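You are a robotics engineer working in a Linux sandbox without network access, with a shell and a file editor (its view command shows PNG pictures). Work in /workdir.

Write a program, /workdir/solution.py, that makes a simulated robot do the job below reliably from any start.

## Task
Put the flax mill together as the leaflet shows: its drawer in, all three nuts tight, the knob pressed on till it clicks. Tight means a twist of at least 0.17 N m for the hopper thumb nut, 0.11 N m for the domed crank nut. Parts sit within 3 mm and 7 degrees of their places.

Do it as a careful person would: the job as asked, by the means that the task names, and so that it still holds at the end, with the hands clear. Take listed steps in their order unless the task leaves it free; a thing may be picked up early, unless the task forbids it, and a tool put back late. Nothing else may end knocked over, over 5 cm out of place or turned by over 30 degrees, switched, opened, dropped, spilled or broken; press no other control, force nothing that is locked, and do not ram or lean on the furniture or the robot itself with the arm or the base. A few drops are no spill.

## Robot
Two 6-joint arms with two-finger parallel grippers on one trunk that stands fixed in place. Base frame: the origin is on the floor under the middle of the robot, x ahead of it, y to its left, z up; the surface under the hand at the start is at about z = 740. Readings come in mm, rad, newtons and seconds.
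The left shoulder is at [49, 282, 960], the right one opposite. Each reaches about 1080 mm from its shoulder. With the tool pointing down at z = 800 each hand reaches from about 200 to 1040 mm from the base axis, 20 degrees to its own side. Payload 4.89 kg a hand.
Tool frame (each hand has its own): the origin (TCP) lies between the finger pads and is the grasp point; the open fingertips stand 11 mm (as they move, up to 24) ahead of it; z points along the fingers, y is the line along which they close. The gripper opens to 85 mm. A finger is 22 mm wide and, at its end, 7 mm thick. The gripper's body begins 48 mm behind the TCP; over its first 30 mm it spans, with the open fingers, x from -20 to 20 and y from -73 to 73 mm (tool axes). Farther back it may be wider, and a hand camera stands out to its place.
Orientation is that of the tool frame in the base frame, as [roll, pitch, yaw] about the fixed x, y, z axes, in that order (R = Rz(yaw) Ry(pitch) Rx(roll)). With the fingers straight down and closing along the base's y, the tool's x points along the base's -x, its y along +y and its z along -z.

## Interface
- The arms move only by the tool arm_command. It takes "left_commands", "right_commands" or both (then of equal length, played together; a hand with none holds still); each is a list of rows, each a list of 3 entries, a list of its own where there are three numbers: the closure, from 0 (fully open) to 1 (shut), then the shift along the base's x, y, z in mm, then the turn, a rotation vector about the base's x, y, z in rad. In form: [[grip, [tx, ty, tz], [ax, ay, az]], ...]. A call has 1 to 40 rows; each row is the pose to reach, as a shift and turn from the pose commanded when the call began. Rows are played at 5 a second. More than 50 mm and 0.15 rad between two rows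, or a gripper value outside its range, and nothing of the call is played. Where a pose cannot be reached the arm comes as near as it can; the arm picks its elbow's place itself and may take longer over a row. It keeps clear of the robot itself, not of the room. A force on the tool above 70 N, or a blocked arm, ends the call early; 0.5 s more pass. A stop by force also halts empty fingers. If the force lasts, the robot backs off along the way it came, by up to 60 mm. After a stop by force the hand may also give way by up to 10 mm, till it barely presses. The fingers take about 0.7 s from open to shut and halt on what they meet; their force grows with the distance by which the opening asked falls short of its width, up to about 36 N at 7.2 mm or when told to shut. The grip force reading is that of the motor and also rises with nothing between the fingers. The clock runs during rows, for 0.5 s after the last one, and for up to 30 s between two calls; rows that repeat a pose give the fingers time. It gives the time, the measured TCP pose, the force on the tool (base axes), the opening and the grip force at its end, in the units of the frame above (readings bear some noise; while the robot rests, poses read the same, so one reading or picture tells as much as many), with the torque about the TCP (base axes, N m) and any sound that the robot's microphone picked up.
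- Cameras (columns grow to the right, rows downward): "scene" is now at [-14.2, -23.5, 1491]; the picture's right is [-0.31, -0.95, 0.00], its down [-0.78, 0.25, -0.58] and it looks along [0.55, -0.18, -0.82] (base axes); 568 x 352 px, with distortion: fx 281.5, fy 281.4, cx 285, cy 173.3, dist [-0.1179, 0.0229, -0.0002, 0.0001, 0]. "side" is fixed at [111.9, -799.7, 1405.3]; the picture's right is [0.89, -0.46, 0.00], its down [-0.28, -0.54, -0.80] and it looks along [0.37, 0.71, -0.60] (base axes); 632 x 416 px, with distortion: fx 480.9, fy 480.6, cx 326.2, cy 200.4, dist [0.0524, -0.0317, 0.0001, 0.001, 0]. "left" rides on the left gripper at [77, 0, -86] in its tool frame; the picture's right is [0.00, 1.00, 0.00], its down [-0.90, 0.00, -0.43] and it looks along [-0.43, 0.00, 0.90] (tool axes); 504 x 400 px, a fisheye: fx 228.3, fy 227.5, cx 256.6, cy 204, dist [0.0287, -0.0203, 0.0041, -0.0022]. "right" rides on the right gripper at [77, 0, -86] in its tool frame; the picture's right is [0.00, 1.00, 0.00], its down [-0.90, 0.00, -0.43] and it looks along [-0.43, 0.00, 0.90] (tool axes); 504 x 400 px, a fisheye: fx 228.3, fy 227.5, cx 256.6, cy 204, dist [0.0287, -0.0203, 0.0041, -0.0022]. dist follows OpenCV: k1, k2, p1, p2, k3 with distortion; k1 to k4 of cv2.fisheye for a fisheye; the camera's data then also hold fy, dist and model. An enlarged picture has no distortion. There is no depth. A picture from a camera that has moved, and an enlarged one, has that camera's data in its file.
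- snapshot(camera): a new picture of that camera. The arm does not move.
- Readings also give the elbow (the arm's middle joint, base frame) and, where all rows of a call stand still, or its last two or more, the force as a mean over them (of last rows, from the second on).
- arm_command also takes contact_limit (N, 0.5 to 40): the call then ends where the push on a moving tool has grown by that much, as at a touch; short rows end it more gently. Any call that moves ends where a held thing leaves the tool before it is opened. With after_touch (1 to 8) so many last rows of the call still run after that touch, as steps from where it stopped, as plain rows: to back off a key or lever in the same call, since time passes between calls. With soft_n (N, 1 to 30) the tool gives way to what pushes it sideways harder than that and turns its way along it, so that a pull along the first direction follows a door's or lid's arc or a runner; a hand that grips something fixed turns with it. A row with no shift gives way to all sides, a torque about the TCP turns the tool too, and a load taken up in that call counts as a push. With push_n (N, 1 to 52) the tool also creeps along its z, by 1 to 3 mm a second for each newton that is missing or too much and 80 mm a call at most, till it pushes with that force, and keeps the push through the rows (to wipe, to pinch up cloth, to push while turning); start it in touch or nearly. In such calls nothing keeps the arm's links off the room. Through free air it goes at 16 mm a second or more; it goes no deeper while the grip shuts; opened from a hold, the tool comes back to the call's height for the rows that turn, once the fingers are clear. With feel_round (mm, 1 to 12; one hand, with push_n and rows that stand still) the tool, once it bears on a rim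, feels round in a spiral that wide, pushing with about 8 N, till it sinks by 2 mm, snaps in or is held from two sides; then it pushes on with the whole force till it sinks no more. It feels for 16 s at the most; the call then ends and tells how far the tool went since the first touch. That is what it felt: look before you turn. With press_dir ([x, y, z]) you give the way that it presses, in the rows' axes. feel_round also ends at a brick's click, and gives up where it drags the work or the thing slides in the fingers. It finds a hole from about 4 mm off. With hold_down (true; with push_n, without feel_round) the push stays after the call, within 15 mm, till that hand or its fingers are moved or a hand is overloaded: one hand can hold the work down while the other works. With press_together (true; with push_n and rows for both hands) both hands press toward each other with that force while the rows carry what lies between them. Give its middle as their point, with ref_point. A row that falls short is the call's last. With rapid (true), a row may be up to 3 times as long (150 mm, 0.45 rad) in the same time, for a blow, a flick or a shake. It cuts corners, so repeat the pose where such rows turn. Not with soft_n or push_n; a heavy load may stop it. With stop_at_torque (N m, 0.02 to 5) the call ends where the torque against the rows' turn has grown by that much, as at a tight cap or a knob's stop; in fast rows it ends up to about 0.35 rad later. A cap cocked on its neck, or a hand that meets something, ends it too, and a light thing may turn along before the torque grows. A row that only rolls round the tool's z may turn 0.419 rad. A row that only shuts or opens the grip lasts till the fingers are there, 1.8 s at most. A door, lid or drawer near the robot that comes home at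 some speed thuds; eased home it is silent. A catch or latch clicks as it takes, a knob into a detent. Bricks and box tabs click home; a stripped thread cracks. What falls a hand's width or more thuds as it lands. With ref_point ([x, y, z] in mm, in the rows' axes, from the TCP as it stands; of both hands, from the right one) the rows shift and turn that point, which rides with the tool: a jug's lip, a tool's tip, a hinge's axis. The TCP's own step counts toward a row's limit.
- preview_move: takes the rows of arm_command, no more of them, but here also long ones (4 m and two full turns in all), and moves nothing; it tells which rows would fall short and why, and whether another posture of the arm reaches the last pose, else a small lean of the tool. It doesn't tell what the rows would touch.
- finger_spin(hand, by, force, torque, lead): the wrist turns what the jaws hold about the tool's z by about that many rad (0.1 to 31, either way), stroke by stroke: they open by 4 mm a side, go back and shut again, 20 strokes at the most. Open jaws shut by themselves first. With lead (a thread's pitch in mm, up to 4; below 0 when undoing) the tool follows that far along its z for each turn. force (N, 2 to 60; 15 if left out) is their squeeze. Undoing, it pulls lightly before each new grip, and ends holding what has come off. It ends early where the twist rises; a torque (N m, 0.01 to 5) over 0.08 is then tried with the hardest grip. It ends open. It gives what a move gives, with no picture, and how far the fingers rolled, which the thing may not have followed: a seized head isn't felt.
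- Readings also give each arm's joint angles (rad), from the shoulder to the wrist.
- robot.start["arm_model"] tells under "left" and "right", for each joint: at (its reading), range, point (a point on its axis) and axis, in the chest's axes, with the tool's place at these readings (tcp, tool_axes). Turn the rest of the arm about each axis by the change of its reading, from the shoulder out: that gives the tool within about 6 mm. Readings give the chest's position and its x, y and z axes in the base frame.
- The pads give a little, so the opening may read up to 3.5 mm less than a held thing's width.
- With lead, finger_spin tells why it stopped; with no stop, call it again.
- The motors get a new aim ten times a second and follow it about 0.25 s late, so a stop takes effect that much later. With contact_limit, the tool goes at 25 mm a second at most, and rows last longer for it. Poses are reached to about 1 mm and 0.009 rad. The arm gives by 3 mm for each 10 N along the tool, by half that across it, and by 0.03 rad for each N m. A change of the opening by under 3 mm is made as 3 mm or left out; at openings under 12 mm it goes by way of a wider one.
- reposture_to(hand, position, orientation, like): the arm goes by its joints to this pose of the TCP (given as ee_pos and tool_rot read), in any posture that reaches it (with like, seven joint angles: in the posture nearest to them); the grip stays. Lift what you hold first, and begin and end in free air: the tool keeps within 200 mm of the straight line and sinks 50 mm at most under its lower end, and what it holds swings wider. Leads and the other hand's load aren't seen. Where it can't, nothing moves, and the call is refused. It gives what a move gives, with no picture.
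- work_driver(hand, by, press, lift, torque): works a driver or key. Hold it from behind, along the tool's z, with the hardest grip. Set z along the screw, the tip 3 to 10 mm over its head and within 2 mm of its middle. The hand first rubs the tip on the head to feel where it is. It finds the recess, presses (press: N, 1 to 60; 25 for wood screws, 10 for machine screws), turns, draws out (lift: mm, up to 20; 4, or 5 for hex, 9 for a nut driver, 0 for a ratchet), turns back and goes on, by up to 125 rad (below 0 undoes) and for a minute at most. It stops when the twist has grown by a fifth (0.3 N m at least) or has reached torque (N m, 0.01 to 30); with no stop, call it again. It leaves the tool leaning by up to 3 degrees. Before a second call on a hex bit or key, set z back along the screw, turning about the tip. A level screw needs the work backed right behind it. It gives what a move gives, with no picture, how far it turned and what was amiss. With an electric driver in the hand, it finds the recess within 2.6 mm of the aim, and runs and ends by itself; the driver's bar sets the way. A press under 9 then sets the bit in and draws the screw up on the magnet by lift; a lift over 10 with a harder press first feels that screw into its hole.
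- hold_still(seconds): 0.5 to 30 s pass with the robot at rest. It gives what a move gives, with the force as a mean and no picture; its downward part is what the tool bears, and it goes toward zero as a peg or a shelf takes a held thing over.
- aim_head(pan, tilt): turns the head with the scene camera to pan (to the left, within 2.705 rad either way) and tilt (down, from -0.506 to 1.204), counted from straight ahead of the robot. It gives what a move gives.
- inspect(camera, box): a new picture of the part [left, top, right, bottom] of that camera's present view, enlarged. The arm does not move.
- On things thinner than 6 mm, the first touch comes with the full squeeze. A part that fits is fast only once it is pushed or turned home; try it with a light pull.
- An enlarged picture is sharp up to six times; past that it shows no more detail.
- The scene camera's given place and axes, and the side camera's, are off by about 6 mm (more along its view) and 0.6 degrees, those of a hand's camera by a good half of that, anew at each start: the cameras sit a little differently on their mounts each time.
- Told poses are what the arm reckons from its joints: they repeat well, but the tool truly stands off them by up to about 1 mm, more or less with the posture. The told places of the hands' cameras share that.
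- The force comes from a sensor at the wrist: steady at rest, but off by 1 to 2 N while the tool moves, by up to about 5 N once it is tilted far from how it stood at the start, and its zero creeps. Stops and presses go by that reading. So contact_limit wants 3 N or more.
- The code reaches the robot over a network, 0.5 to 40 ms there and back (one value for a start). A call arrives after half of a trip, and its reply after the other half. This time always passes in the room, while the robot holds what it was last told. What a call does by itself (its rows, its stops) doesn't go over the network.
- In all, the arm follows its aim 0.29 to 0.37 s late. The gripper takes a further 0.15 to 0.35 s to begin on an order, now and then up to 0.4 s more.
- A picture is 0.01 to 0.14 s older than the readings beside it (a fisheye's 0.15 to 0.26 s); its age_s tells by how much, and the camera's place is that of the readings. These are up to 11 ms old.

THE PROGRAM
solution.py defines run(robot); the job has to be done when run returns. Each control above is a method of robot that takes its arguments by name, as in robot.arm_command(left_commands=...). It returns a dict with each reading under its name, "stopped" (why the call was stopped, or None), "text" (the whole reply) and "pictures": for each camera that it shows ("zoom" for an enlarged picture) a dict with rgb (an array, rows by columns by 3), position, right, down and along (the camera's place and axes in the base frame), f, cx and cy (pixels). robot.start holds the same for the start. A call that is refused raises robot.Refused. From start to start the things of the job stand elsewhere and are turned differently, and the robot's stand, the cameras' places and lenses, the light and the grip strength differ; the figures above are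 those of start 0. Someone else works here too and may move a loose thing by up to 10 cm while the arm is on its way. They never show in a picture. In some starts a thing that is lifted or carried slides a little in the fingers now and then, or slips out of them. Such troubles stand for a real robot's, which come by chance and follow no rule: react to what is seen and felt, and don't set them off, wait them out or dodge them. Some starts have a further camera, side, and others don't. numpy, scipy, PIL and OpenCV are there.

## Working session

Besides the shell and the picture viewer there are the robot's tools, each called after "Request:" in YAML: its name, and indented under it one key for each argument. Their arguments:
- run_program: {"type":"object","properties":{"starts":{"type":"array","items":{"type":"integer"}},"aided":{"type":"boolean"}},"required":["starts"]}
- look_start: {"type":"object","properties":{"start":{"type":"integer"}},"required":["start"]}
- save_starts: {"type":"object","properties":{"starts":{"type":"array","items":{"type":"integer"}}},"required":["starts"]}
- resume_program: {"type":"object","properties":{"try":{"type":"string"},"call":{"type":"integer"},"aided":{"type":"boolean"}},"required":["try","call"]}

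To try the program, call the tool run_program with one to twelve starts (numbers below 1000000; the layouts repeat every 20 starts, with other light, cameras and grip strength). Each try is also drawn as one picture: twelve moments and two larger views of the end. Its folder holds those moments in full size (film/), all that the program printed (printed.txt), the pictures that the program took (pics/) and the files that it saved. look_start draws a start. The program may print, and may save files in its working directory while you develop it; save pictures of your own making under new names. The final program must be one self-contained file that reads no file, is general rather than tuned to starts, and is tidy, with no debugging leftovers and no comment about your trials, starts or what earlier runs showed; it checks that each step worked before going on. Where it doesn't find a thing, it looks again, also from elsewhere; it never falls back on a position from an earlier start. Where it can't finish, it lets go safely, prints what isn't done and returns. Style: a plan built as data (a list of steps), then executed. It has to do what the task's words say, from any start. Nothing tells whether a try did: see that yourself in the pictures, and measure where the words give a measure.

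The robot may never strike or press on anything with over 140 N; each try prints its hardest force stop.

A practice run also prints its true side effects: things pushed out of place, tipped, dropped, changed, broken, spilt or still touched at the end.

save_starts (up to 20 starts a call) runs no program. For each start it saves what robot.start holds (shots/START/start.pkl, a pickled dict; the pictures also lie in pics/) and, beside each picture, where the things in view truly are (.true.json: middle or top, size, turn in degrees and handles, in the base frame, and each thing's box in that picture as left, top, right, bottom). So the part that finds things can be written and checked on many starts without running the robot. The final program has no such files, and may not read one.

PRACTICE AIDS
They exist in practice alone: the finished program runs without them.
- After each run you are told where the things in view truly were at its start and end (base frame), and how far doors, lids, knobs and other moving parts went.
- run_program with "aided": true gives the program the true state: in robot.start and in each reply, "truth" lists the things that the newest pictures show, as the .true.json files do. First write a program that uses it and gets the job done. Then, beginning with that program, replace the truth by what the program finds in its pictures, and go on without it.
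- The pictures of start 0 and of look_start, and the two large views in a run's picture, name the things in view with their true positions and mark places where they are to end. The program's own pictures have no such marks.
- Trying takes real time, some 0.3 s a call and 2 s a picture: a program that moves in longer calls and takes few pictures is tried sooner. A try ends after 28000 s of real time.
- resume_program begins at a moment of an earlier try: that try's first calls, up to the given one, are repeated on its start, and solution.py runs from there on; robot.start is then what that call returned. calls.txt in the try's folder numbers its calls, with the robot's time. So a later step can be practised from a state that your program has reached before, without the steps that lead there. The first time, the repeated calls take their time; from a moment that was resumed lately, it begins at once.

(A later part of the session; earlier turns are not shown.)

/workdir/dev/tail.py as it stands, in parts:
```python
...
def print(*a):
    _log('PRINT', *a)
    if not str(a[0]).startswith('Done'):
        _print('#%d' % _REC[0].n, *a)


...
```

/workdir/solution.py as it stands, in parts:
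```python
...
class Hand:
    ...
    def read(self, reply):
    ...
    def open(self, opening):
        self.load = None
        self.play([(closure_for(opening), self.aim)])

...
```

```bash
cd /workdir && cat src/e_bench.py
```

```text
# ---------------------------------------------------------------- finding, fetching and carrying

FOUND, SEEN = 0.2, 0.25
FINE = (0.8, 0.5, 0.4, 0.3)
STEEPEST = 0.9  # how far a hand may lean to turn a fallen part over


def opening_for(width):
    return max(width + 14, 26)


def is_off_table(tool, width, margin):
    tips, wrist = (lowest([body]) - TABLE for body in gripper(tool, width))
    return tips > margin and wrist > 6


def upward(shape, hold):
    """What of a held part is to point up next: its z, or its -y if it is not round and is held along its z."""
    return np.array([0, -1, 0] if abs(hold[1, 2]) > 0.9 and shape.period == 2 * pi else [0, 0, 1])


def resting(shape, hold, width):
    """The tool pose that has a held shape on or just over the table at the origin, as upright as the hand can."""
    x, y, z = hold[:3, :3] @ upward(shape, hold)
    for pitch in np.linspace(np.clip(np.arctan2(x, -z), -STEEPEST, STEEPEST) * (abs(y) < 0.9), 0, 14):
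        tool = DOWN @ turn(y=pitch)
        tool = shift(*-apply(tool @ hold, shape.middle)[:2], TABLE - lowest([(shape, tool @ hold)])) @ tool
        if is_off_table(tool, width, -5):
            break
    return shift(z=max(0, TABLE + 1 - lowest(gripper(tool, width)))) @ tool


def pinches(thing):
    """The ways to close the fingers on a thing as it lies: merit, tool pose and the width there."""
    pitches = STEEPEST * np.r_[0, np.outer([0.3, 0.55, 0.72, 0.87, 1], [1, -1]).ravel()]
    for point, width, lines in PINCHES[thing.kind]:
        lines = lines @ thing.frame[:3, :3].T
        level = lines[abs(lines[:, 2]) < min(abs(lines[:, 2]).min() + 0.1, 0.7)]
        for (x, y, z), pitch, depth, aside in product(level, pitches, (6, 3, 0.5), (0, -4, 4, -7, 7)):
            tool = pose(apply(thing.frame, point), np.arctan2(-x, y)) @ turn(x=np.arcsin(z)) @ DOWN @ turn(y=pitch)
            tool = tool @ shift(aside, 0, depth - fingertip(width))
            if is_off_table(tool, width, 1.2):
                hold = inv(tool) @ thing.frame
                rest = resting(thing.shape, hold, width)
                left = rest @ hold
                askew = tilt_of(left) + np.arccos(np.clip(left[2, :3] @ upward(thing.shape, hold), -1, 1))
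                drop = lowest([(thing.shape, left)]) - TABLE
                leaning = tilt_of(tool @ DOWN) ** 2 + tilt_of(rest @ DOWN) ** 2
                yield 0.1 * depth - 2 / depth - 0.15 * abs(aside) - 0.25 * drop - 2 * leaning - 7 * askew, tool, width


class Bench:
    """The two hands and what is known of the things on the table."""

    TILES = [(u, v, u + 140, v + 140) for u in (126, 246) for v in (0, 120)]
    INNER, OUTER = [(520, 240), (660, 150)], [(720, 430), (420, 430)]

    def __init__(self, robot):
        self.hands = [Hand(robot, 'left'), Hand(robot, 'right')]
        self.things = {kind: Thing(kind) for kind in SHAPES}
        self.things['second thumb nut'] = Thing('thumb nut')
        self.leaflet, self.body = self.things['leaflet'], self.things['body']
        self.body.fitted = True
        self.survey, self.missed, self.refusal = None, [], robot.Refused

    def bodies(self, *but):
        """The (shape, pose) pairs of the things that stand in a known place."""
        but = [*but, *(hand.load for hand in self.hands)]
        return [(t.shape, t.frame) for t in self.things.values() if t.frame is not None and t not in but]

    def leaflet_bodies(self):
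        return self.bodies(*self.loose(), *self.fitted())

    def loose(self):
        held = [hand.load for hand in self.hands]
        return [t for t in self.things.values() if not t.fitted and t is not self.leaflet and t not in held]

    def fitted(self):
        return [t for t in self.things.values() if t.fitted]

    def mill(self):
        """The shape of the body with all that is on it so far, in the body's frame."""
        fitted = self.fitted()
        if len(fitted) == 1:
            return self.body.shape
        return joined([(t.shape, inv(self.body.frame) @ t.frame) for t in fitted])

    def mill_is_at(self, frame):
        change = frame @ inv(self.body.frame)
        for thing in self.fitted():
            thing.frame = change @ thing.frame

    def other(self, hand):
        return self.hands[hand is self.hands[0]]

    def hand_for(self, *places):
        return min(self.hands, key=lambda hand: max(hand.strain(p) for p in places))

    def taker(self, thing, *places):
        """The hand that is to handle a thing at some places."""
        return self.hand_for(*places)

    # ---- moving

    def over_loose(self):
        """A height that clears the loose parts wherever they are."""
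        return TABLE + 18 + max([25] + [t.shape.high[2] for t in self.loose()])

    def over_all(self):
        return max([self.over_loose()] + [t.top + 15 for t in self.fitted() if t.frame is not None])

    def above(self, hand, tool):
        return hand.lifted(tool, self.over_all())

    def route(self, hand, goal):
        """The corners of a way up, across and down to a goal. A load stays low while the way is free."""
        def across(start, end, height):
            ends = hand.lifted(start, height), hand.lifted(end, height)
            lack = max(0, height - min(lowest(hand.bodies(tool)) for tool in hand.way(*ends)))
            return [shift(z=lack) @ tool for tool in (ends[0], *hand.way(*ends))]

        def is_free(tool, obstacles, margin):
            return clearance(hand.bodies(tool), obstacles, margin) >= margin

        corners = [hand.aim]
        if hand.load:
            way = across(hand.aim, shift(z=TABLE - goal[2, 3]) @ goal, self.over_loose())
            free = list(takewhile(lambda tool: is_free(tool, self.bodies(*self.loose()), 25), way))
            corners += free[:1] + free[-1:]
        if apart(corners[-1], goal) > 1 or norm(rotation_between(corners[-1], goal)) > 0.02:
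            for extra in range(0, 241, 30):
                way = [shift(z=extra) @ tool for tool in across(corners[-1], goal, self.over_all())]
                if all(is_free(tool, self.leaflet_bodies(), 10) for tool in way[1:-1]):
                    break
            corners += [way[0], way[-1]]
        return [b for a, b in zip(corners, corners[1:]) if min(norm(b - a), norm(b - goal)) > 0.5] + [goal]

    def travel(self, hand, goal, opening=None, rest=2):
        hand.move(*self.route(hand, goal), opening=opening, rest=rest)

    def upright_over(self, hand, tool):
        """The pose high over a tool pose's wrist in which the fingers point straight down."""
        return self.cleared(hand, self.above(hand, pose([*wrist_point(tool)[:2], tool[2, 3]], yaw_of(tool)) @ DOWN))

    def come_up(self, hand):
        self.travel(hand, self.upright_over(hand, hand.aim), rest=0)

    def first_reached(self, hand, options):
        """The first of a few options, each led by a tool pose, that the arm can get to and away from, or None."""
        for option in islice(options, 12):
            way_out = [shift(z=55) @ tool for tool in (self.above(hand, option[0]), self.upright_over(hand, option[0]))]
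            if hand.reaches(*self.route(hand, option[0]), *way_out):
                return option
        return None

    def park(self, hand):
        place = pose([400, 500 * hand.sign, TABLE + 350]) @ DOWN
        if apart(hand.tool, place) > 20:
            self.travel(hand, place, rest=0)

    def use(self, hand):
        self.park(self.other(hand))
        return hand

    # ---- surveying

    def overlook(self, stations):
        """Views of the table by each hand from each station, the right hand's being mirrored."""
        views = []
        for x, y in stations:
            for hand in sorted(self.hands, key=lambda hand: hand.sign * hand.tool[1, 3]):
                station = pose([x, y * hand.sign, TABLE + 450]) @ DOWN
                lifted = self.workable(hand, shift(z=(station - hand.aim)[2, 3] * 0.6) @ hand.aim)
                hand.move(lifted, station, opening=85, rest=2)
            views += [hand.pictures(self.TILES) for hand in self.hands]
        for view in views:
            chart = Chart(view, view.eye[:2] - [120, 220], view.eye[:2] + [220, 220], TABLE, 4)
            view.camera.cast = view.camera.cast + np.median(chart.hues[chart.known], 0)
        return views

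    def find_mill(self, views):
        self.survey = Survey(views)
        score, frame = match(views, self.leaflet.shape, shift(700, 0, TABLE), 250, 0.45, finest=2.5)
        self.leaflet.frame = frame if score > 0.15 else None
        taken = self.leaflet_bodies()
        if self.body.frame is None:
            spots = self.survey.spots(self.body.shape, taken, 2)
            score, frame = best_of([self.survey.test(self.body, spot, taken) for spot in spots])
            self.body.frame = frame if score > FOUND else None
        else:
            score, frame = match(views, self.mill(), self.body.frame, 12, 0.1, taken=taken, finest=1.0)
            if score < SEEN:
                score, frame = match(views, self.mill(), self.body.frame, 120, 1.5, taken=taken, finest=1.0)
            if score > FOUND:
                self.mill_is_at(frame)
        return score > FOUND

    def credit(self, thing, score, frame):
        """A score, lessened for each time that a close look missed the thing in that place."""
        place = apply(frame, thing.shape.middle)
        return score * 0.6 ** sum(kind == thing.kind and norm(place - p) < 20 for kind, p in self.missed)

    def find_among(self, things, spots):
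        """Shares some spots on the table out among things."""
        tried, places = [], []
        for spot in spots:
            found = [self.survey.test(thing, spot, self.bodies()) for thing in things]
            place = np.mean([apply(frame, thing.shape.middle) for thing, (_, frame) in zip(things, found)], 0)
            if len(things) == 1 or all(norm(place - other) > 15 for other in places):
                tried.append(found)
                places.append(place)
        merits = np.array([[self.credit(thing, *pair) for thing, pair in zip(things, found)] for found in tried])
        for j, k in zip(*linear_sum_assignment(merits.reshape(len(tried), len(things)), maximize=True)):
            things[k].frame = tried[j][k][1] if tried[j][k][0] > FOUND else None

    def find_parts(self):
        """Finds the loose parts that are not where they were known to be, the large ones first."""
        for thing in self.loose():
            if thing.frame is not None:
                views, others = self.survey.nearest(thing.middle), self.bodies(thing)
                if match(views, thing.shape, thing.frame, 4, 0.05, others)[0] < SEEN:
                    thing.frame = None
        missing = [t for t in self.loose() if t.frame is None]
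        for thing in missing:
            if thing.kind not in BRASS:
                most = 2 if thing.shape.radius > 40 else 12
                self.find_among([thing], self.survey.spots(thing.shape, self.bodies(), most))
        brass = [t for t in missing if t.kind in BRASS]
        if brass:
            self.find_among(brass, self.survey.spots(SHAPES['bush'], self.bodies(), 2 * len(brass) + 1))
        return [t for t in missing if t.frame is None]

    def find_on_mill(self, thing):
        """Looks for a lost part on the mill's ledges, in poses that rest on the mill without cutting into it."""
        def sunk(frame, depth):
            return mill.contains(apply(back @ shift(z=-depth) @ frame, thing.shape.points)).mean()

        mill, back, found = self.mill(), inv(self.body.frame), []
        for floor in LEDGES:
            spots = self.survey.spots(thing.shape, self.bodies(*self.fitted()), None, floor)
            spots = [spot for spot in spots if mill.gap(apply(back, [[*spot[:2], floor]]), 8) < 4]
            for spot in spots[:2 if thing.shape.radius > 40 else 8]:
                frame = self.survey.test(thing, spot, (), floor)[1]
                if sunk(frame, -1.5) < 0.08 and sunk(frame, 3) > 0:
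                    score = scan(self.survey.nearest(spot), thing.shape, [frame], 0, 0.8, self.bodies())[0]
                    found.append((self.credit(thing, score, frame), frame))
        score, frame = best_of(found)
        thing.frame = frame if score > FOUND else None

    def look_round(self, views):
        """Finds where everything is; what is missing it seeks from further out, any way up, and on the mill."""
        def missing(views):
            return self.find_parts() if self.find_mill(views) else [self.body]

        lost = missing(views)
        for thing in lost:
            thing.fallen = not thing.fitted
        if lost:
            for thing in missing(views[:2 * len(self.INNER)] + self.overlook(self.OUTER)):
                if not thing.fitted:
                    self.find_on_mill(thing)

    def miss(self, thing, what=None):
        """The trouble with a thing that is not as it was thought to be; a loose one has to be found anew."""
        if not thing.fitted:
            self.missed.append((thing.kind, thing.middle))
            thing.lose()
        return Trouble(what or f'the {thing.kind} is not where it was')

    def set_up_camera(self, hand):
        """Calibrates a hand's camera on the body; gives how much like the slot each long side looks."""
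        self.use(hand)
        frame, views = self.body.frame, []
        sides = [frame @ pose([0, 0, 135], yaw) @ shift(-60) @ DOWN for yaw in (-pi / 2, pi / 2)]
        sides = [s if hand.can_turn_to(s) else turn_about(s, -0.3 * np.sign(hand.wrist(s))) for s in sides]
        sides.sort(key=lambda tool: abs(hand.wrist(tool)))
        high = [pose(frame[:3, 3] + [20, y * hand.sign, 330]) @ DOWN for y in (110, -70)]
        for tool in high + sides:
            self.travel(hand, self.cleared(hand, tool), opening=85)
            views.append(hand.look(apply(frame, [0, 0, 70]), 115))
        frame = calibrate(views, self.body.shape, frame)
        if min(scan([view], self.body.shape, [frame], 0, 0.7)[0] for view in views) < 0.3:
            hand.camera.mount = np.eye(4)
            raise Trouble('the body does not look the same from all sides')
        self.body.frame = frame
        return np.array([match(views[2:], SLOT, frame @ turn(z=yaw), 0.5, 0, [(self.body.shape, frame)], finest=0.7)[0]
                         for yaw in (0, pi)])

    def workable(self, hand, tool):
        """A pose drawn toward the middle of the table till the arm can stand there."""
        while hand.strain(wrist_point(tool)) > hand.REACH:
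            tool = shift(*10 * unit([600, 0] - tool[:2, 3])) @ tool
        return tool

    def cleared(self, hand, tool):
        """A workable pose, raised till the hand is well clear of everything."""
        tool = self.workable(hand, tool)
        while clearance(hand.bodies(tool) + gripper(tool, 85), self.bodies()) < 10:
            tool = self.workable(hand, shift(z=15) @ tool)
        return tool

    # ---- looking closely

    def vantage(self, hand, thing, eyes=()):
        """A pose with a good view of a thing, from another side than the eyes had."""
        def merit(tool):
            ray = (tool @ LENS)[:3, 3] - thing.middle
            seen = visible(apply(thing.frame, thing.shape.points[::7]), thing.middle + ray, self.bodies(thing))
            news = sum(min(norm(unit(ray) - unit(eye - thing.middle)), 0.6) for eye in eyes)
            return 10 * seen.mean() + 8 * news - norm(ray) / 50 - 0.3 * abs(hand.wrist(tool) - hand.wrist(hand.tool))

        tools = [self.workable(hand, pose(thing.middle, k * pi / 6) @ DOWN) for k in range(12)]
        tools = [self.cleared(hand, hand.lifted(t, self.over_loose() + 25)) for t in tools if hand.can_turn_to(t)]
        ahead = [t for t in tools if apply(inv(t), thing.middle)[0] > -40] or tools
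        return max(ahead, key=merit)

    def examine(self, thing):
        """Looks at a loose thing from two sides, to tell just where and which way up it lies."""
        hand = self.use(min(self.hands, key=lambda hand: norm(thing.middle[:2] - hand.base)))
        size, others, views, found = norm(thing.shape.high - thing.shape.low) / 2, self.bodies(thing), [], []
        on_table = thing.floor == TABLE
        reach, taken = 16 * on_table + 0.6 * size * thing.fallen, others * on_table
        for _ in range(2):
            self.travel(hand, self.vantage(hand, thing, [view.eye for view in views]), 85)
            views.append(hand.look(thing.middle, size + reach))
        step = max(0.3, size / 50)
        for (shape, laid), yaw in product(thing.postures, (0, pi)):
            frame = pose([*thing.middle[:2], thing.floor], yaw) @ shift(*-shape.middle[:2])
            frame = match(views, shape, frame, reach, pi / 2, others, taken)[1]
            level = refine(views, shape, frame, (2, 2, 0, 0, 0, 0.1 * bool(shape.period)), FINE, others) @ laid
            leaning = refine(views, thing.shape, level, (3, 3, 3, 0.3, 0.3, 0.1), (3, 3, 2, 2, 1.5, 1) + FINE, others,
                             shift(*apply(level, thing.shape.middle)))
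            for frame, weight in ((level, 1), (leaning, 0.75)):
                scores = [scan([view], thing.shape, [frame], 0, step, others, taken)[0] for view in views]
                as_thought = 1 + 0.15 * frame[:2, 2] @ thing.frame[:2, 2]
                found.append((weight * as_thought * np.sqrt(np.prod(scores)), frame))
        score, frame = best_of(found)
        if score < FOUND:
            raise self.miss(thing)
        thing.frame = frame
        thing.fallen = not (thing.upright and on_table)

    def sight(self, hand, thing, reach):
        """Measures where an upright thing stands, and makes sure that it is what it was taken for."""
        shape, others = thing.shape, self.bodies(thing)
        view = hand.look(thing.middle, max(shape.radius, shape.high[2] * 0.35) + reach + 4)
        swing = pi if shape.radius < 40 and reach > 5 else max(0.02 * reach, 6 / shape.radius * (shape.radius < 40))
        score, frame = match([view], shape, thing.frame, reach, swing, others)
        if thing.kind in BRASS and reach > 5:
            def merit(other):
                fit = match([view], other.shape, frame, 5, 0, others)[0]
                return fit * len(view.edges(other.shape, frame, others)[0]) ** 0.12

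            truly = max([thing] + [t for t in self.loose() if t.kind in BRASS and t.kind != thing.kind], key=merit)
            if truly is not thing and match([view], truly.shape, frame, 5, 0, others)[0] > SEEN:
                thing.frame, truly.frame = truly.frame, frame
                thing.fallen, truly.fallen = truly.fallen, False
                return False
        if score < SEEN:
            raise self.miss(thing)
        if thing.kind == 'ring':
            angles = np.arange(0, pi, 0.05) if reach > 5 else [yaw_of(thing.frame) - yaw_of(frame)]
            turns = [turn_about(frame, angle) for angle in angles]
            frame = scan([view], Shape(*RING_LUGS), turns, 0, 0.3, [*others, (Shape(*RING_WALL), frame)])[1]
        thing.frame = refine([view], shape, frame, (2, 2, 0, 0, 0, 0.1 * bool(shape.period)), FINE, others)
        return True

    def sight_mill(self, hand):
        """Measures where the mill stands; gives the view."""
        mill, frame = self.mill(), self.body.frame
        others = self.bodies(*self.fitted())
        view = hand.look(apply(frame, [0, 0, 0.4 * mill.high[2] + 50]), 95)
        score, frame = best_of([match([view], mill, frame, reach, reach / 160, others, finest=0.6) for reach in (1, 8)])
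        if score < FOUND:
            raise Trouble('the mill is not where it was')
        self.mill_is_at(refine([view], mill, frame, (2, 2, 0, 0, 0, 0.03), (1.2, 0.8, 0.6), others))
        return view

    def look_at_load(self, hand):
        shape = hand.load.shape
        return hand.look(hand.load.middle, max(shape.radius, shape.high[2] * 0.4) + 12, with_load=False)

    def note_hold(self, hand, view, frame):
        hand.load.frame, hand.hold, hand.pictured = frame, inv(hand.tool) @ frame, inv(view.frame) @ frame

    def sight_load(self, hand):
        """Measures how the load sits in the fingers now; it may have slid or swung between the pads."""
        shape, view = hand.load.shape, self.look_at_load(hand)
        before, step = view.frame @ hand.pictured, max(0.3, shape.radius / 120)
        pads = hand.tool @ shift(z=fingertip(hand.opening) - 5)
        frame = refine([view], shape, before, (0.3, 0.4, 0.3, 0.002, 0.01, 0.003), FINE, pivot=pads)
        score = scan([view], shape, [frame], 0, step)[0]
        if score < 0.8 * hand.pictured_score:
            slides = [pads @ shift(z=z) @ turn(y=a) @ inv(pads) @ before
                      for z in range(-2, 13) for a in np.arange(-0.5, 0.51, 0.0625)]
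            slid = scan([view], shape, slides, max(1.2, shape.radius / 8), 2 * step)[1]
            slid = refine([view], shape, slid, (1, 0.7, 2, 0.002, 0.1, 0.01), (1.5, 1) + FINE, pivot=pads)
            slid_score = scan([view], shape, [slid], 0, step)[0]
            if slid_score > 1.25 * score:
                frame, score = slid, slid_score
        if score > 0.5 * hand.pictured_score:
            self.note_hold(hand, view, frame)
        if score <= 0.5 * hand.pictured_score or tilt_of(DOWN @ hand.hold) > 0.25:
            raise Trouble(f'the {hand.load.kind} sits askew in the fingers')

    # ---- taking and leaving

    def grasp_for(self, hand, thing, merit=lambda hold: 0):
        """The tool pose and the opening with which an upright thing is best taken from above, or None.

        Merit rates the thing's pose in the tool frame for what is to be done with it."""
        grip, others = GRIPS[thing.kind], self.bodies(thing)
        points, options = apply(thing.frame, thing.shape.points[::7]), []
        for tool in grip.tools():
            hold, tool = inv(tool), thing.frame @ tool
            if hand.can_work_at(tool):
                for opening in (opening_for(grip.width), grip.width + 8)[thing is self.body:]:
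                    gap = clearance(hand.limbs(tool, opening), others, 8)
                    if gap > 5:
                        break
                if gap > 1.5:
                    in_view = visible(points, (tool @ LENS)[:3, 3], others).mean()
                    effort = abs(hand.wrist(tool) - hand.wrist(hand.tool)) + abs(hand.wrist(tool))
                    options.append((gap + 0.3 * opening + 8 * in_view - 0.5 * effort + merit(hold), tool, opening))
        options.sort(key=lambda option: -option[0])
        return self.first_reached(hand, (option[1:] for option in options if np.isfinite(option[0])))

    def pick(self, hand, thing, merit):
        """Takes an upright thing from above, after two looks; tells whether it could be taken so."""
        for reach in (16, 5):
            grasp = self.grasp_for(hand, thing, merit)
            if not grasp:
                self.move_aside(thing)
                return False
            tool, opening = grasp
            hover = shift(z=thing.top + 8 - tool[2, 3] + fingertip(opening)) @ tool
            far = self.cleared(hand, self.above(hand, hover) @ shift(-20))
            self.travel(hand, far if reach > 5 else hover, opening)
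            if not self.sight(hand, thing, reach):
                return False
        if not thing.shape.period:
            thing.frame = pose(thing.frame[:3, 3], yaw_of(hand.tool))
        grip = GRIPS[thing.kind]
        self.grab(hand, thing, min((thing.frame @ t for t in grip.tools()), key=lambda t: norm((t - tool)[:3, :3])))
        shape, view, others = thing.shape, self.look_at_load(hand), self.bodies()
        frame = match([view], shape, thing.frame, 3, 0.3 if shape.radius < 20 else 0.04, others)[1]
        frame = refine([view], shape, frame, (2, 2, 0, 0, 0, 0.05 * bool(shape.period)), FINE, others)
        self.note_hold(hand, view, frame)
        hand.pictured_score = scan([view], shape, [frame], 0, max(0.3, shape.radius / 120), others)[0]
        return True

    def grab(self, hand, thing, tool, width=None, slack=3.5):
        """Comes straight down to a tool pose and shuts the fingers on a thing.

        They shut fully only once they feel it: their tips advance as they close, and would strike the table."""
        width = width or GRIPS[thing.kind].width
        over = shift(z=max(0, hand.aim[2, 3] - tool[2, 3] - 4)) @ tool
        if hand.move(over, tool, contact_limit=5, rest=4) and hand.tool[2, 3] > tool[2, 3] + 2.5:
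            raise self.miss(thing, f'the fingers met something on the way down to the {thing.kind}')
        hand.tare = hand.force
        hand.open(width - 8)
        if not -slack < hand.opening - width < slack:
            hand.open(opening_for(max(width, hand.opening)))
            raise self.miss(thing, f'the fingers did not close on the {thing.kind}')
        hand.open(0)
        hand.load, hand.load_width, hand.hold = thing, hand.opening, inv(hand.tool) @ thing.frame

    def release(self, hand, spare=10):
        hand.open(max(hand.opening + spare, 20))

    def keep_clear(self):
        """The (shape, pose) pairs of the room that loose things must stay out of."""
        return []

    def move_aside(self, thing):
        """Takes a thing however it can be had, and puts it down in the open, as upright as can be.

        A fallen thing that turns out to stand upright on the table is left where it is."""
        was_fallen = thing.fallen
        self.examine(thing)
        if was_fallen and not thing.fallen:
            return
        ways = sorted(pinches(thing), key=lambda way: -way[0])
        hands = sorted(self.hands, key=lambda hand: norm(thing.middle[:2] - hand.base))
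        for margin, hand in product((5, 1.5), hands):
            roomy = ((tool, width) for merit, tool, width in ways if (margin < 5 or merit > ways[0][0] - 4)
                     and hand.can_work_at(tool) and self.has_room(hand, thing, tool, width, margin))
            way = self.first_reached(self.use(hand), roomy)
            if way:
                tool, width = way
                self.travel(hand, shift(z=thing.top + 30 - tool[2, 3]) @ tool, opening_for(width))
                self.grab(hand, thing, tool, width, 5)
                return self.put_down(hand)
        raise self.miss(thing, f'there is no room for the fingers at the {thing.kind}')

    def has_room(self, hand, thing, tool, width, margin):
        """Whether fingers can come down round a thing, and close on it at nothing but the width meant."""
        return all(clearance(gripper(tool, w), [(thing.shape, thing.frame)], 1) > 0.5
                   and clearance(hand.limbs(tool, w), self.bodies(thing), margin) >= margin
                   for w in (opening_for(width), width + 3))

    def free_spots(self, hand):
        """Tool poses that have the load on the bare table where it can be had again, the nearest first."""
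        def awkwardness(tool):
            return abs(abs(hand.wrist(tool)) - pi / 2) + 0.2 * abs(hand.wrist(tool) - hand.wrist(hand.tool))

        def is_free(tool):
            return hand.can_work_at(tool) and clearance(hand.limbs(tool, hand.opening + 14), self.bodies()) > 10

        thing, rest = hand.load, resting(hand.load.shape, hand.hold, hand.opening)
        upright = tilt_of(rest @ hand.hold) < 0.1
        r = thing.shape.radius + (25 if upright else 50)
        places = np.array([(x, y, TABLE) for x in range(280, 760, 20) for y in range(-500, 501, 20)], float)
        places = sorted(places[self.survey.from_edge(places) > r + 30], key=lambda p: norm(p[:2] - thing.middle[:2]))
        obstacles = self.bodies() + self.keep_clear()
        for flare in [0] if upright else [1.3, 0.6, 0]:
            corners = (r, 0), (r, 40), (max(r, 55), 41), (max(r, 70), 140)
            halo = Shape(Lathe('', [(radius + flare * z, z) for radius, z in corners]))
            for place in places:
                taker = self.taker(thing, place, self.body.middle)
                handy = max(taker.strain(place), hand.strain(place)) < hand.REACH - 150
                if handy and clearance([(halo, shift(*place))], obstacles, 3) > 2:
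                    tools = sorted((pose([*place[:2], 0], k * pi / 4) @ rest for k in range(8)), key=awkwardness)
                    yield from islice(filter(is_free, tools), 3)

    def put_down(self, hand):
        spot = self.first_reached(hand, zip(self.free_spots(hand)))
        if not spot:
            raise Trouble(f'there is no room to put the {hand.load.kind} down')
        tool = spot[0]
        self.travel(hand, shift(z=16) @ tool, rest=0)
        hand.move(shift(z=-10) @ tool, contact_limit=4)
        thing = hand.load
        self.release(hand, 14)
        thing.settle()
        self.come_up(hand)
```

```bash
cd /workdir && cp solution.py dev/solution_final_df5f.py && cp -r src src_v10_df5f && python3 - <<'E'
import ast,re,collections
s=open('solution.py').read()
t=ast.parse(s)
names=collections.Counter(re.findall(r'[A-Za-z_][A-Za-z_0-9]*',s))
defs=set()
for n in ast.walk(t):
    if isinstance(n,(ast.FunctionDef,ast.ClassDef)): defs.add(n.name)
    elif isinstance(n,ast.Name) and isinstance(n.ctx,ast.Store): defs.add(n.id)
    elif isinstance(n,ast.Attribute) and isinstance(n.ctx,ast.Store): defs.add(n.attr)
    elif isinstance(n,ast.alias): defs.add((n.asname or n.name).split('.')[0])
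    elif isinstance(n,ast.arg): defs.add(n.arg)
print([d for d in defs if names[d]<2])
print([l for l in s.splitlines() if 'print' in l or 'open(' in l and 'hand.open' not in l and 'self.open' not in l])
E
```

```text
[]
['    def open(self, opening):', "                print(f'Done: {step.what}.')", "                print(f'Trying to {step.what}: {trouble}.')", "            print('Not done: ' + '; '.join(s.what for s in PLAN[k:]) + '.')"]
```

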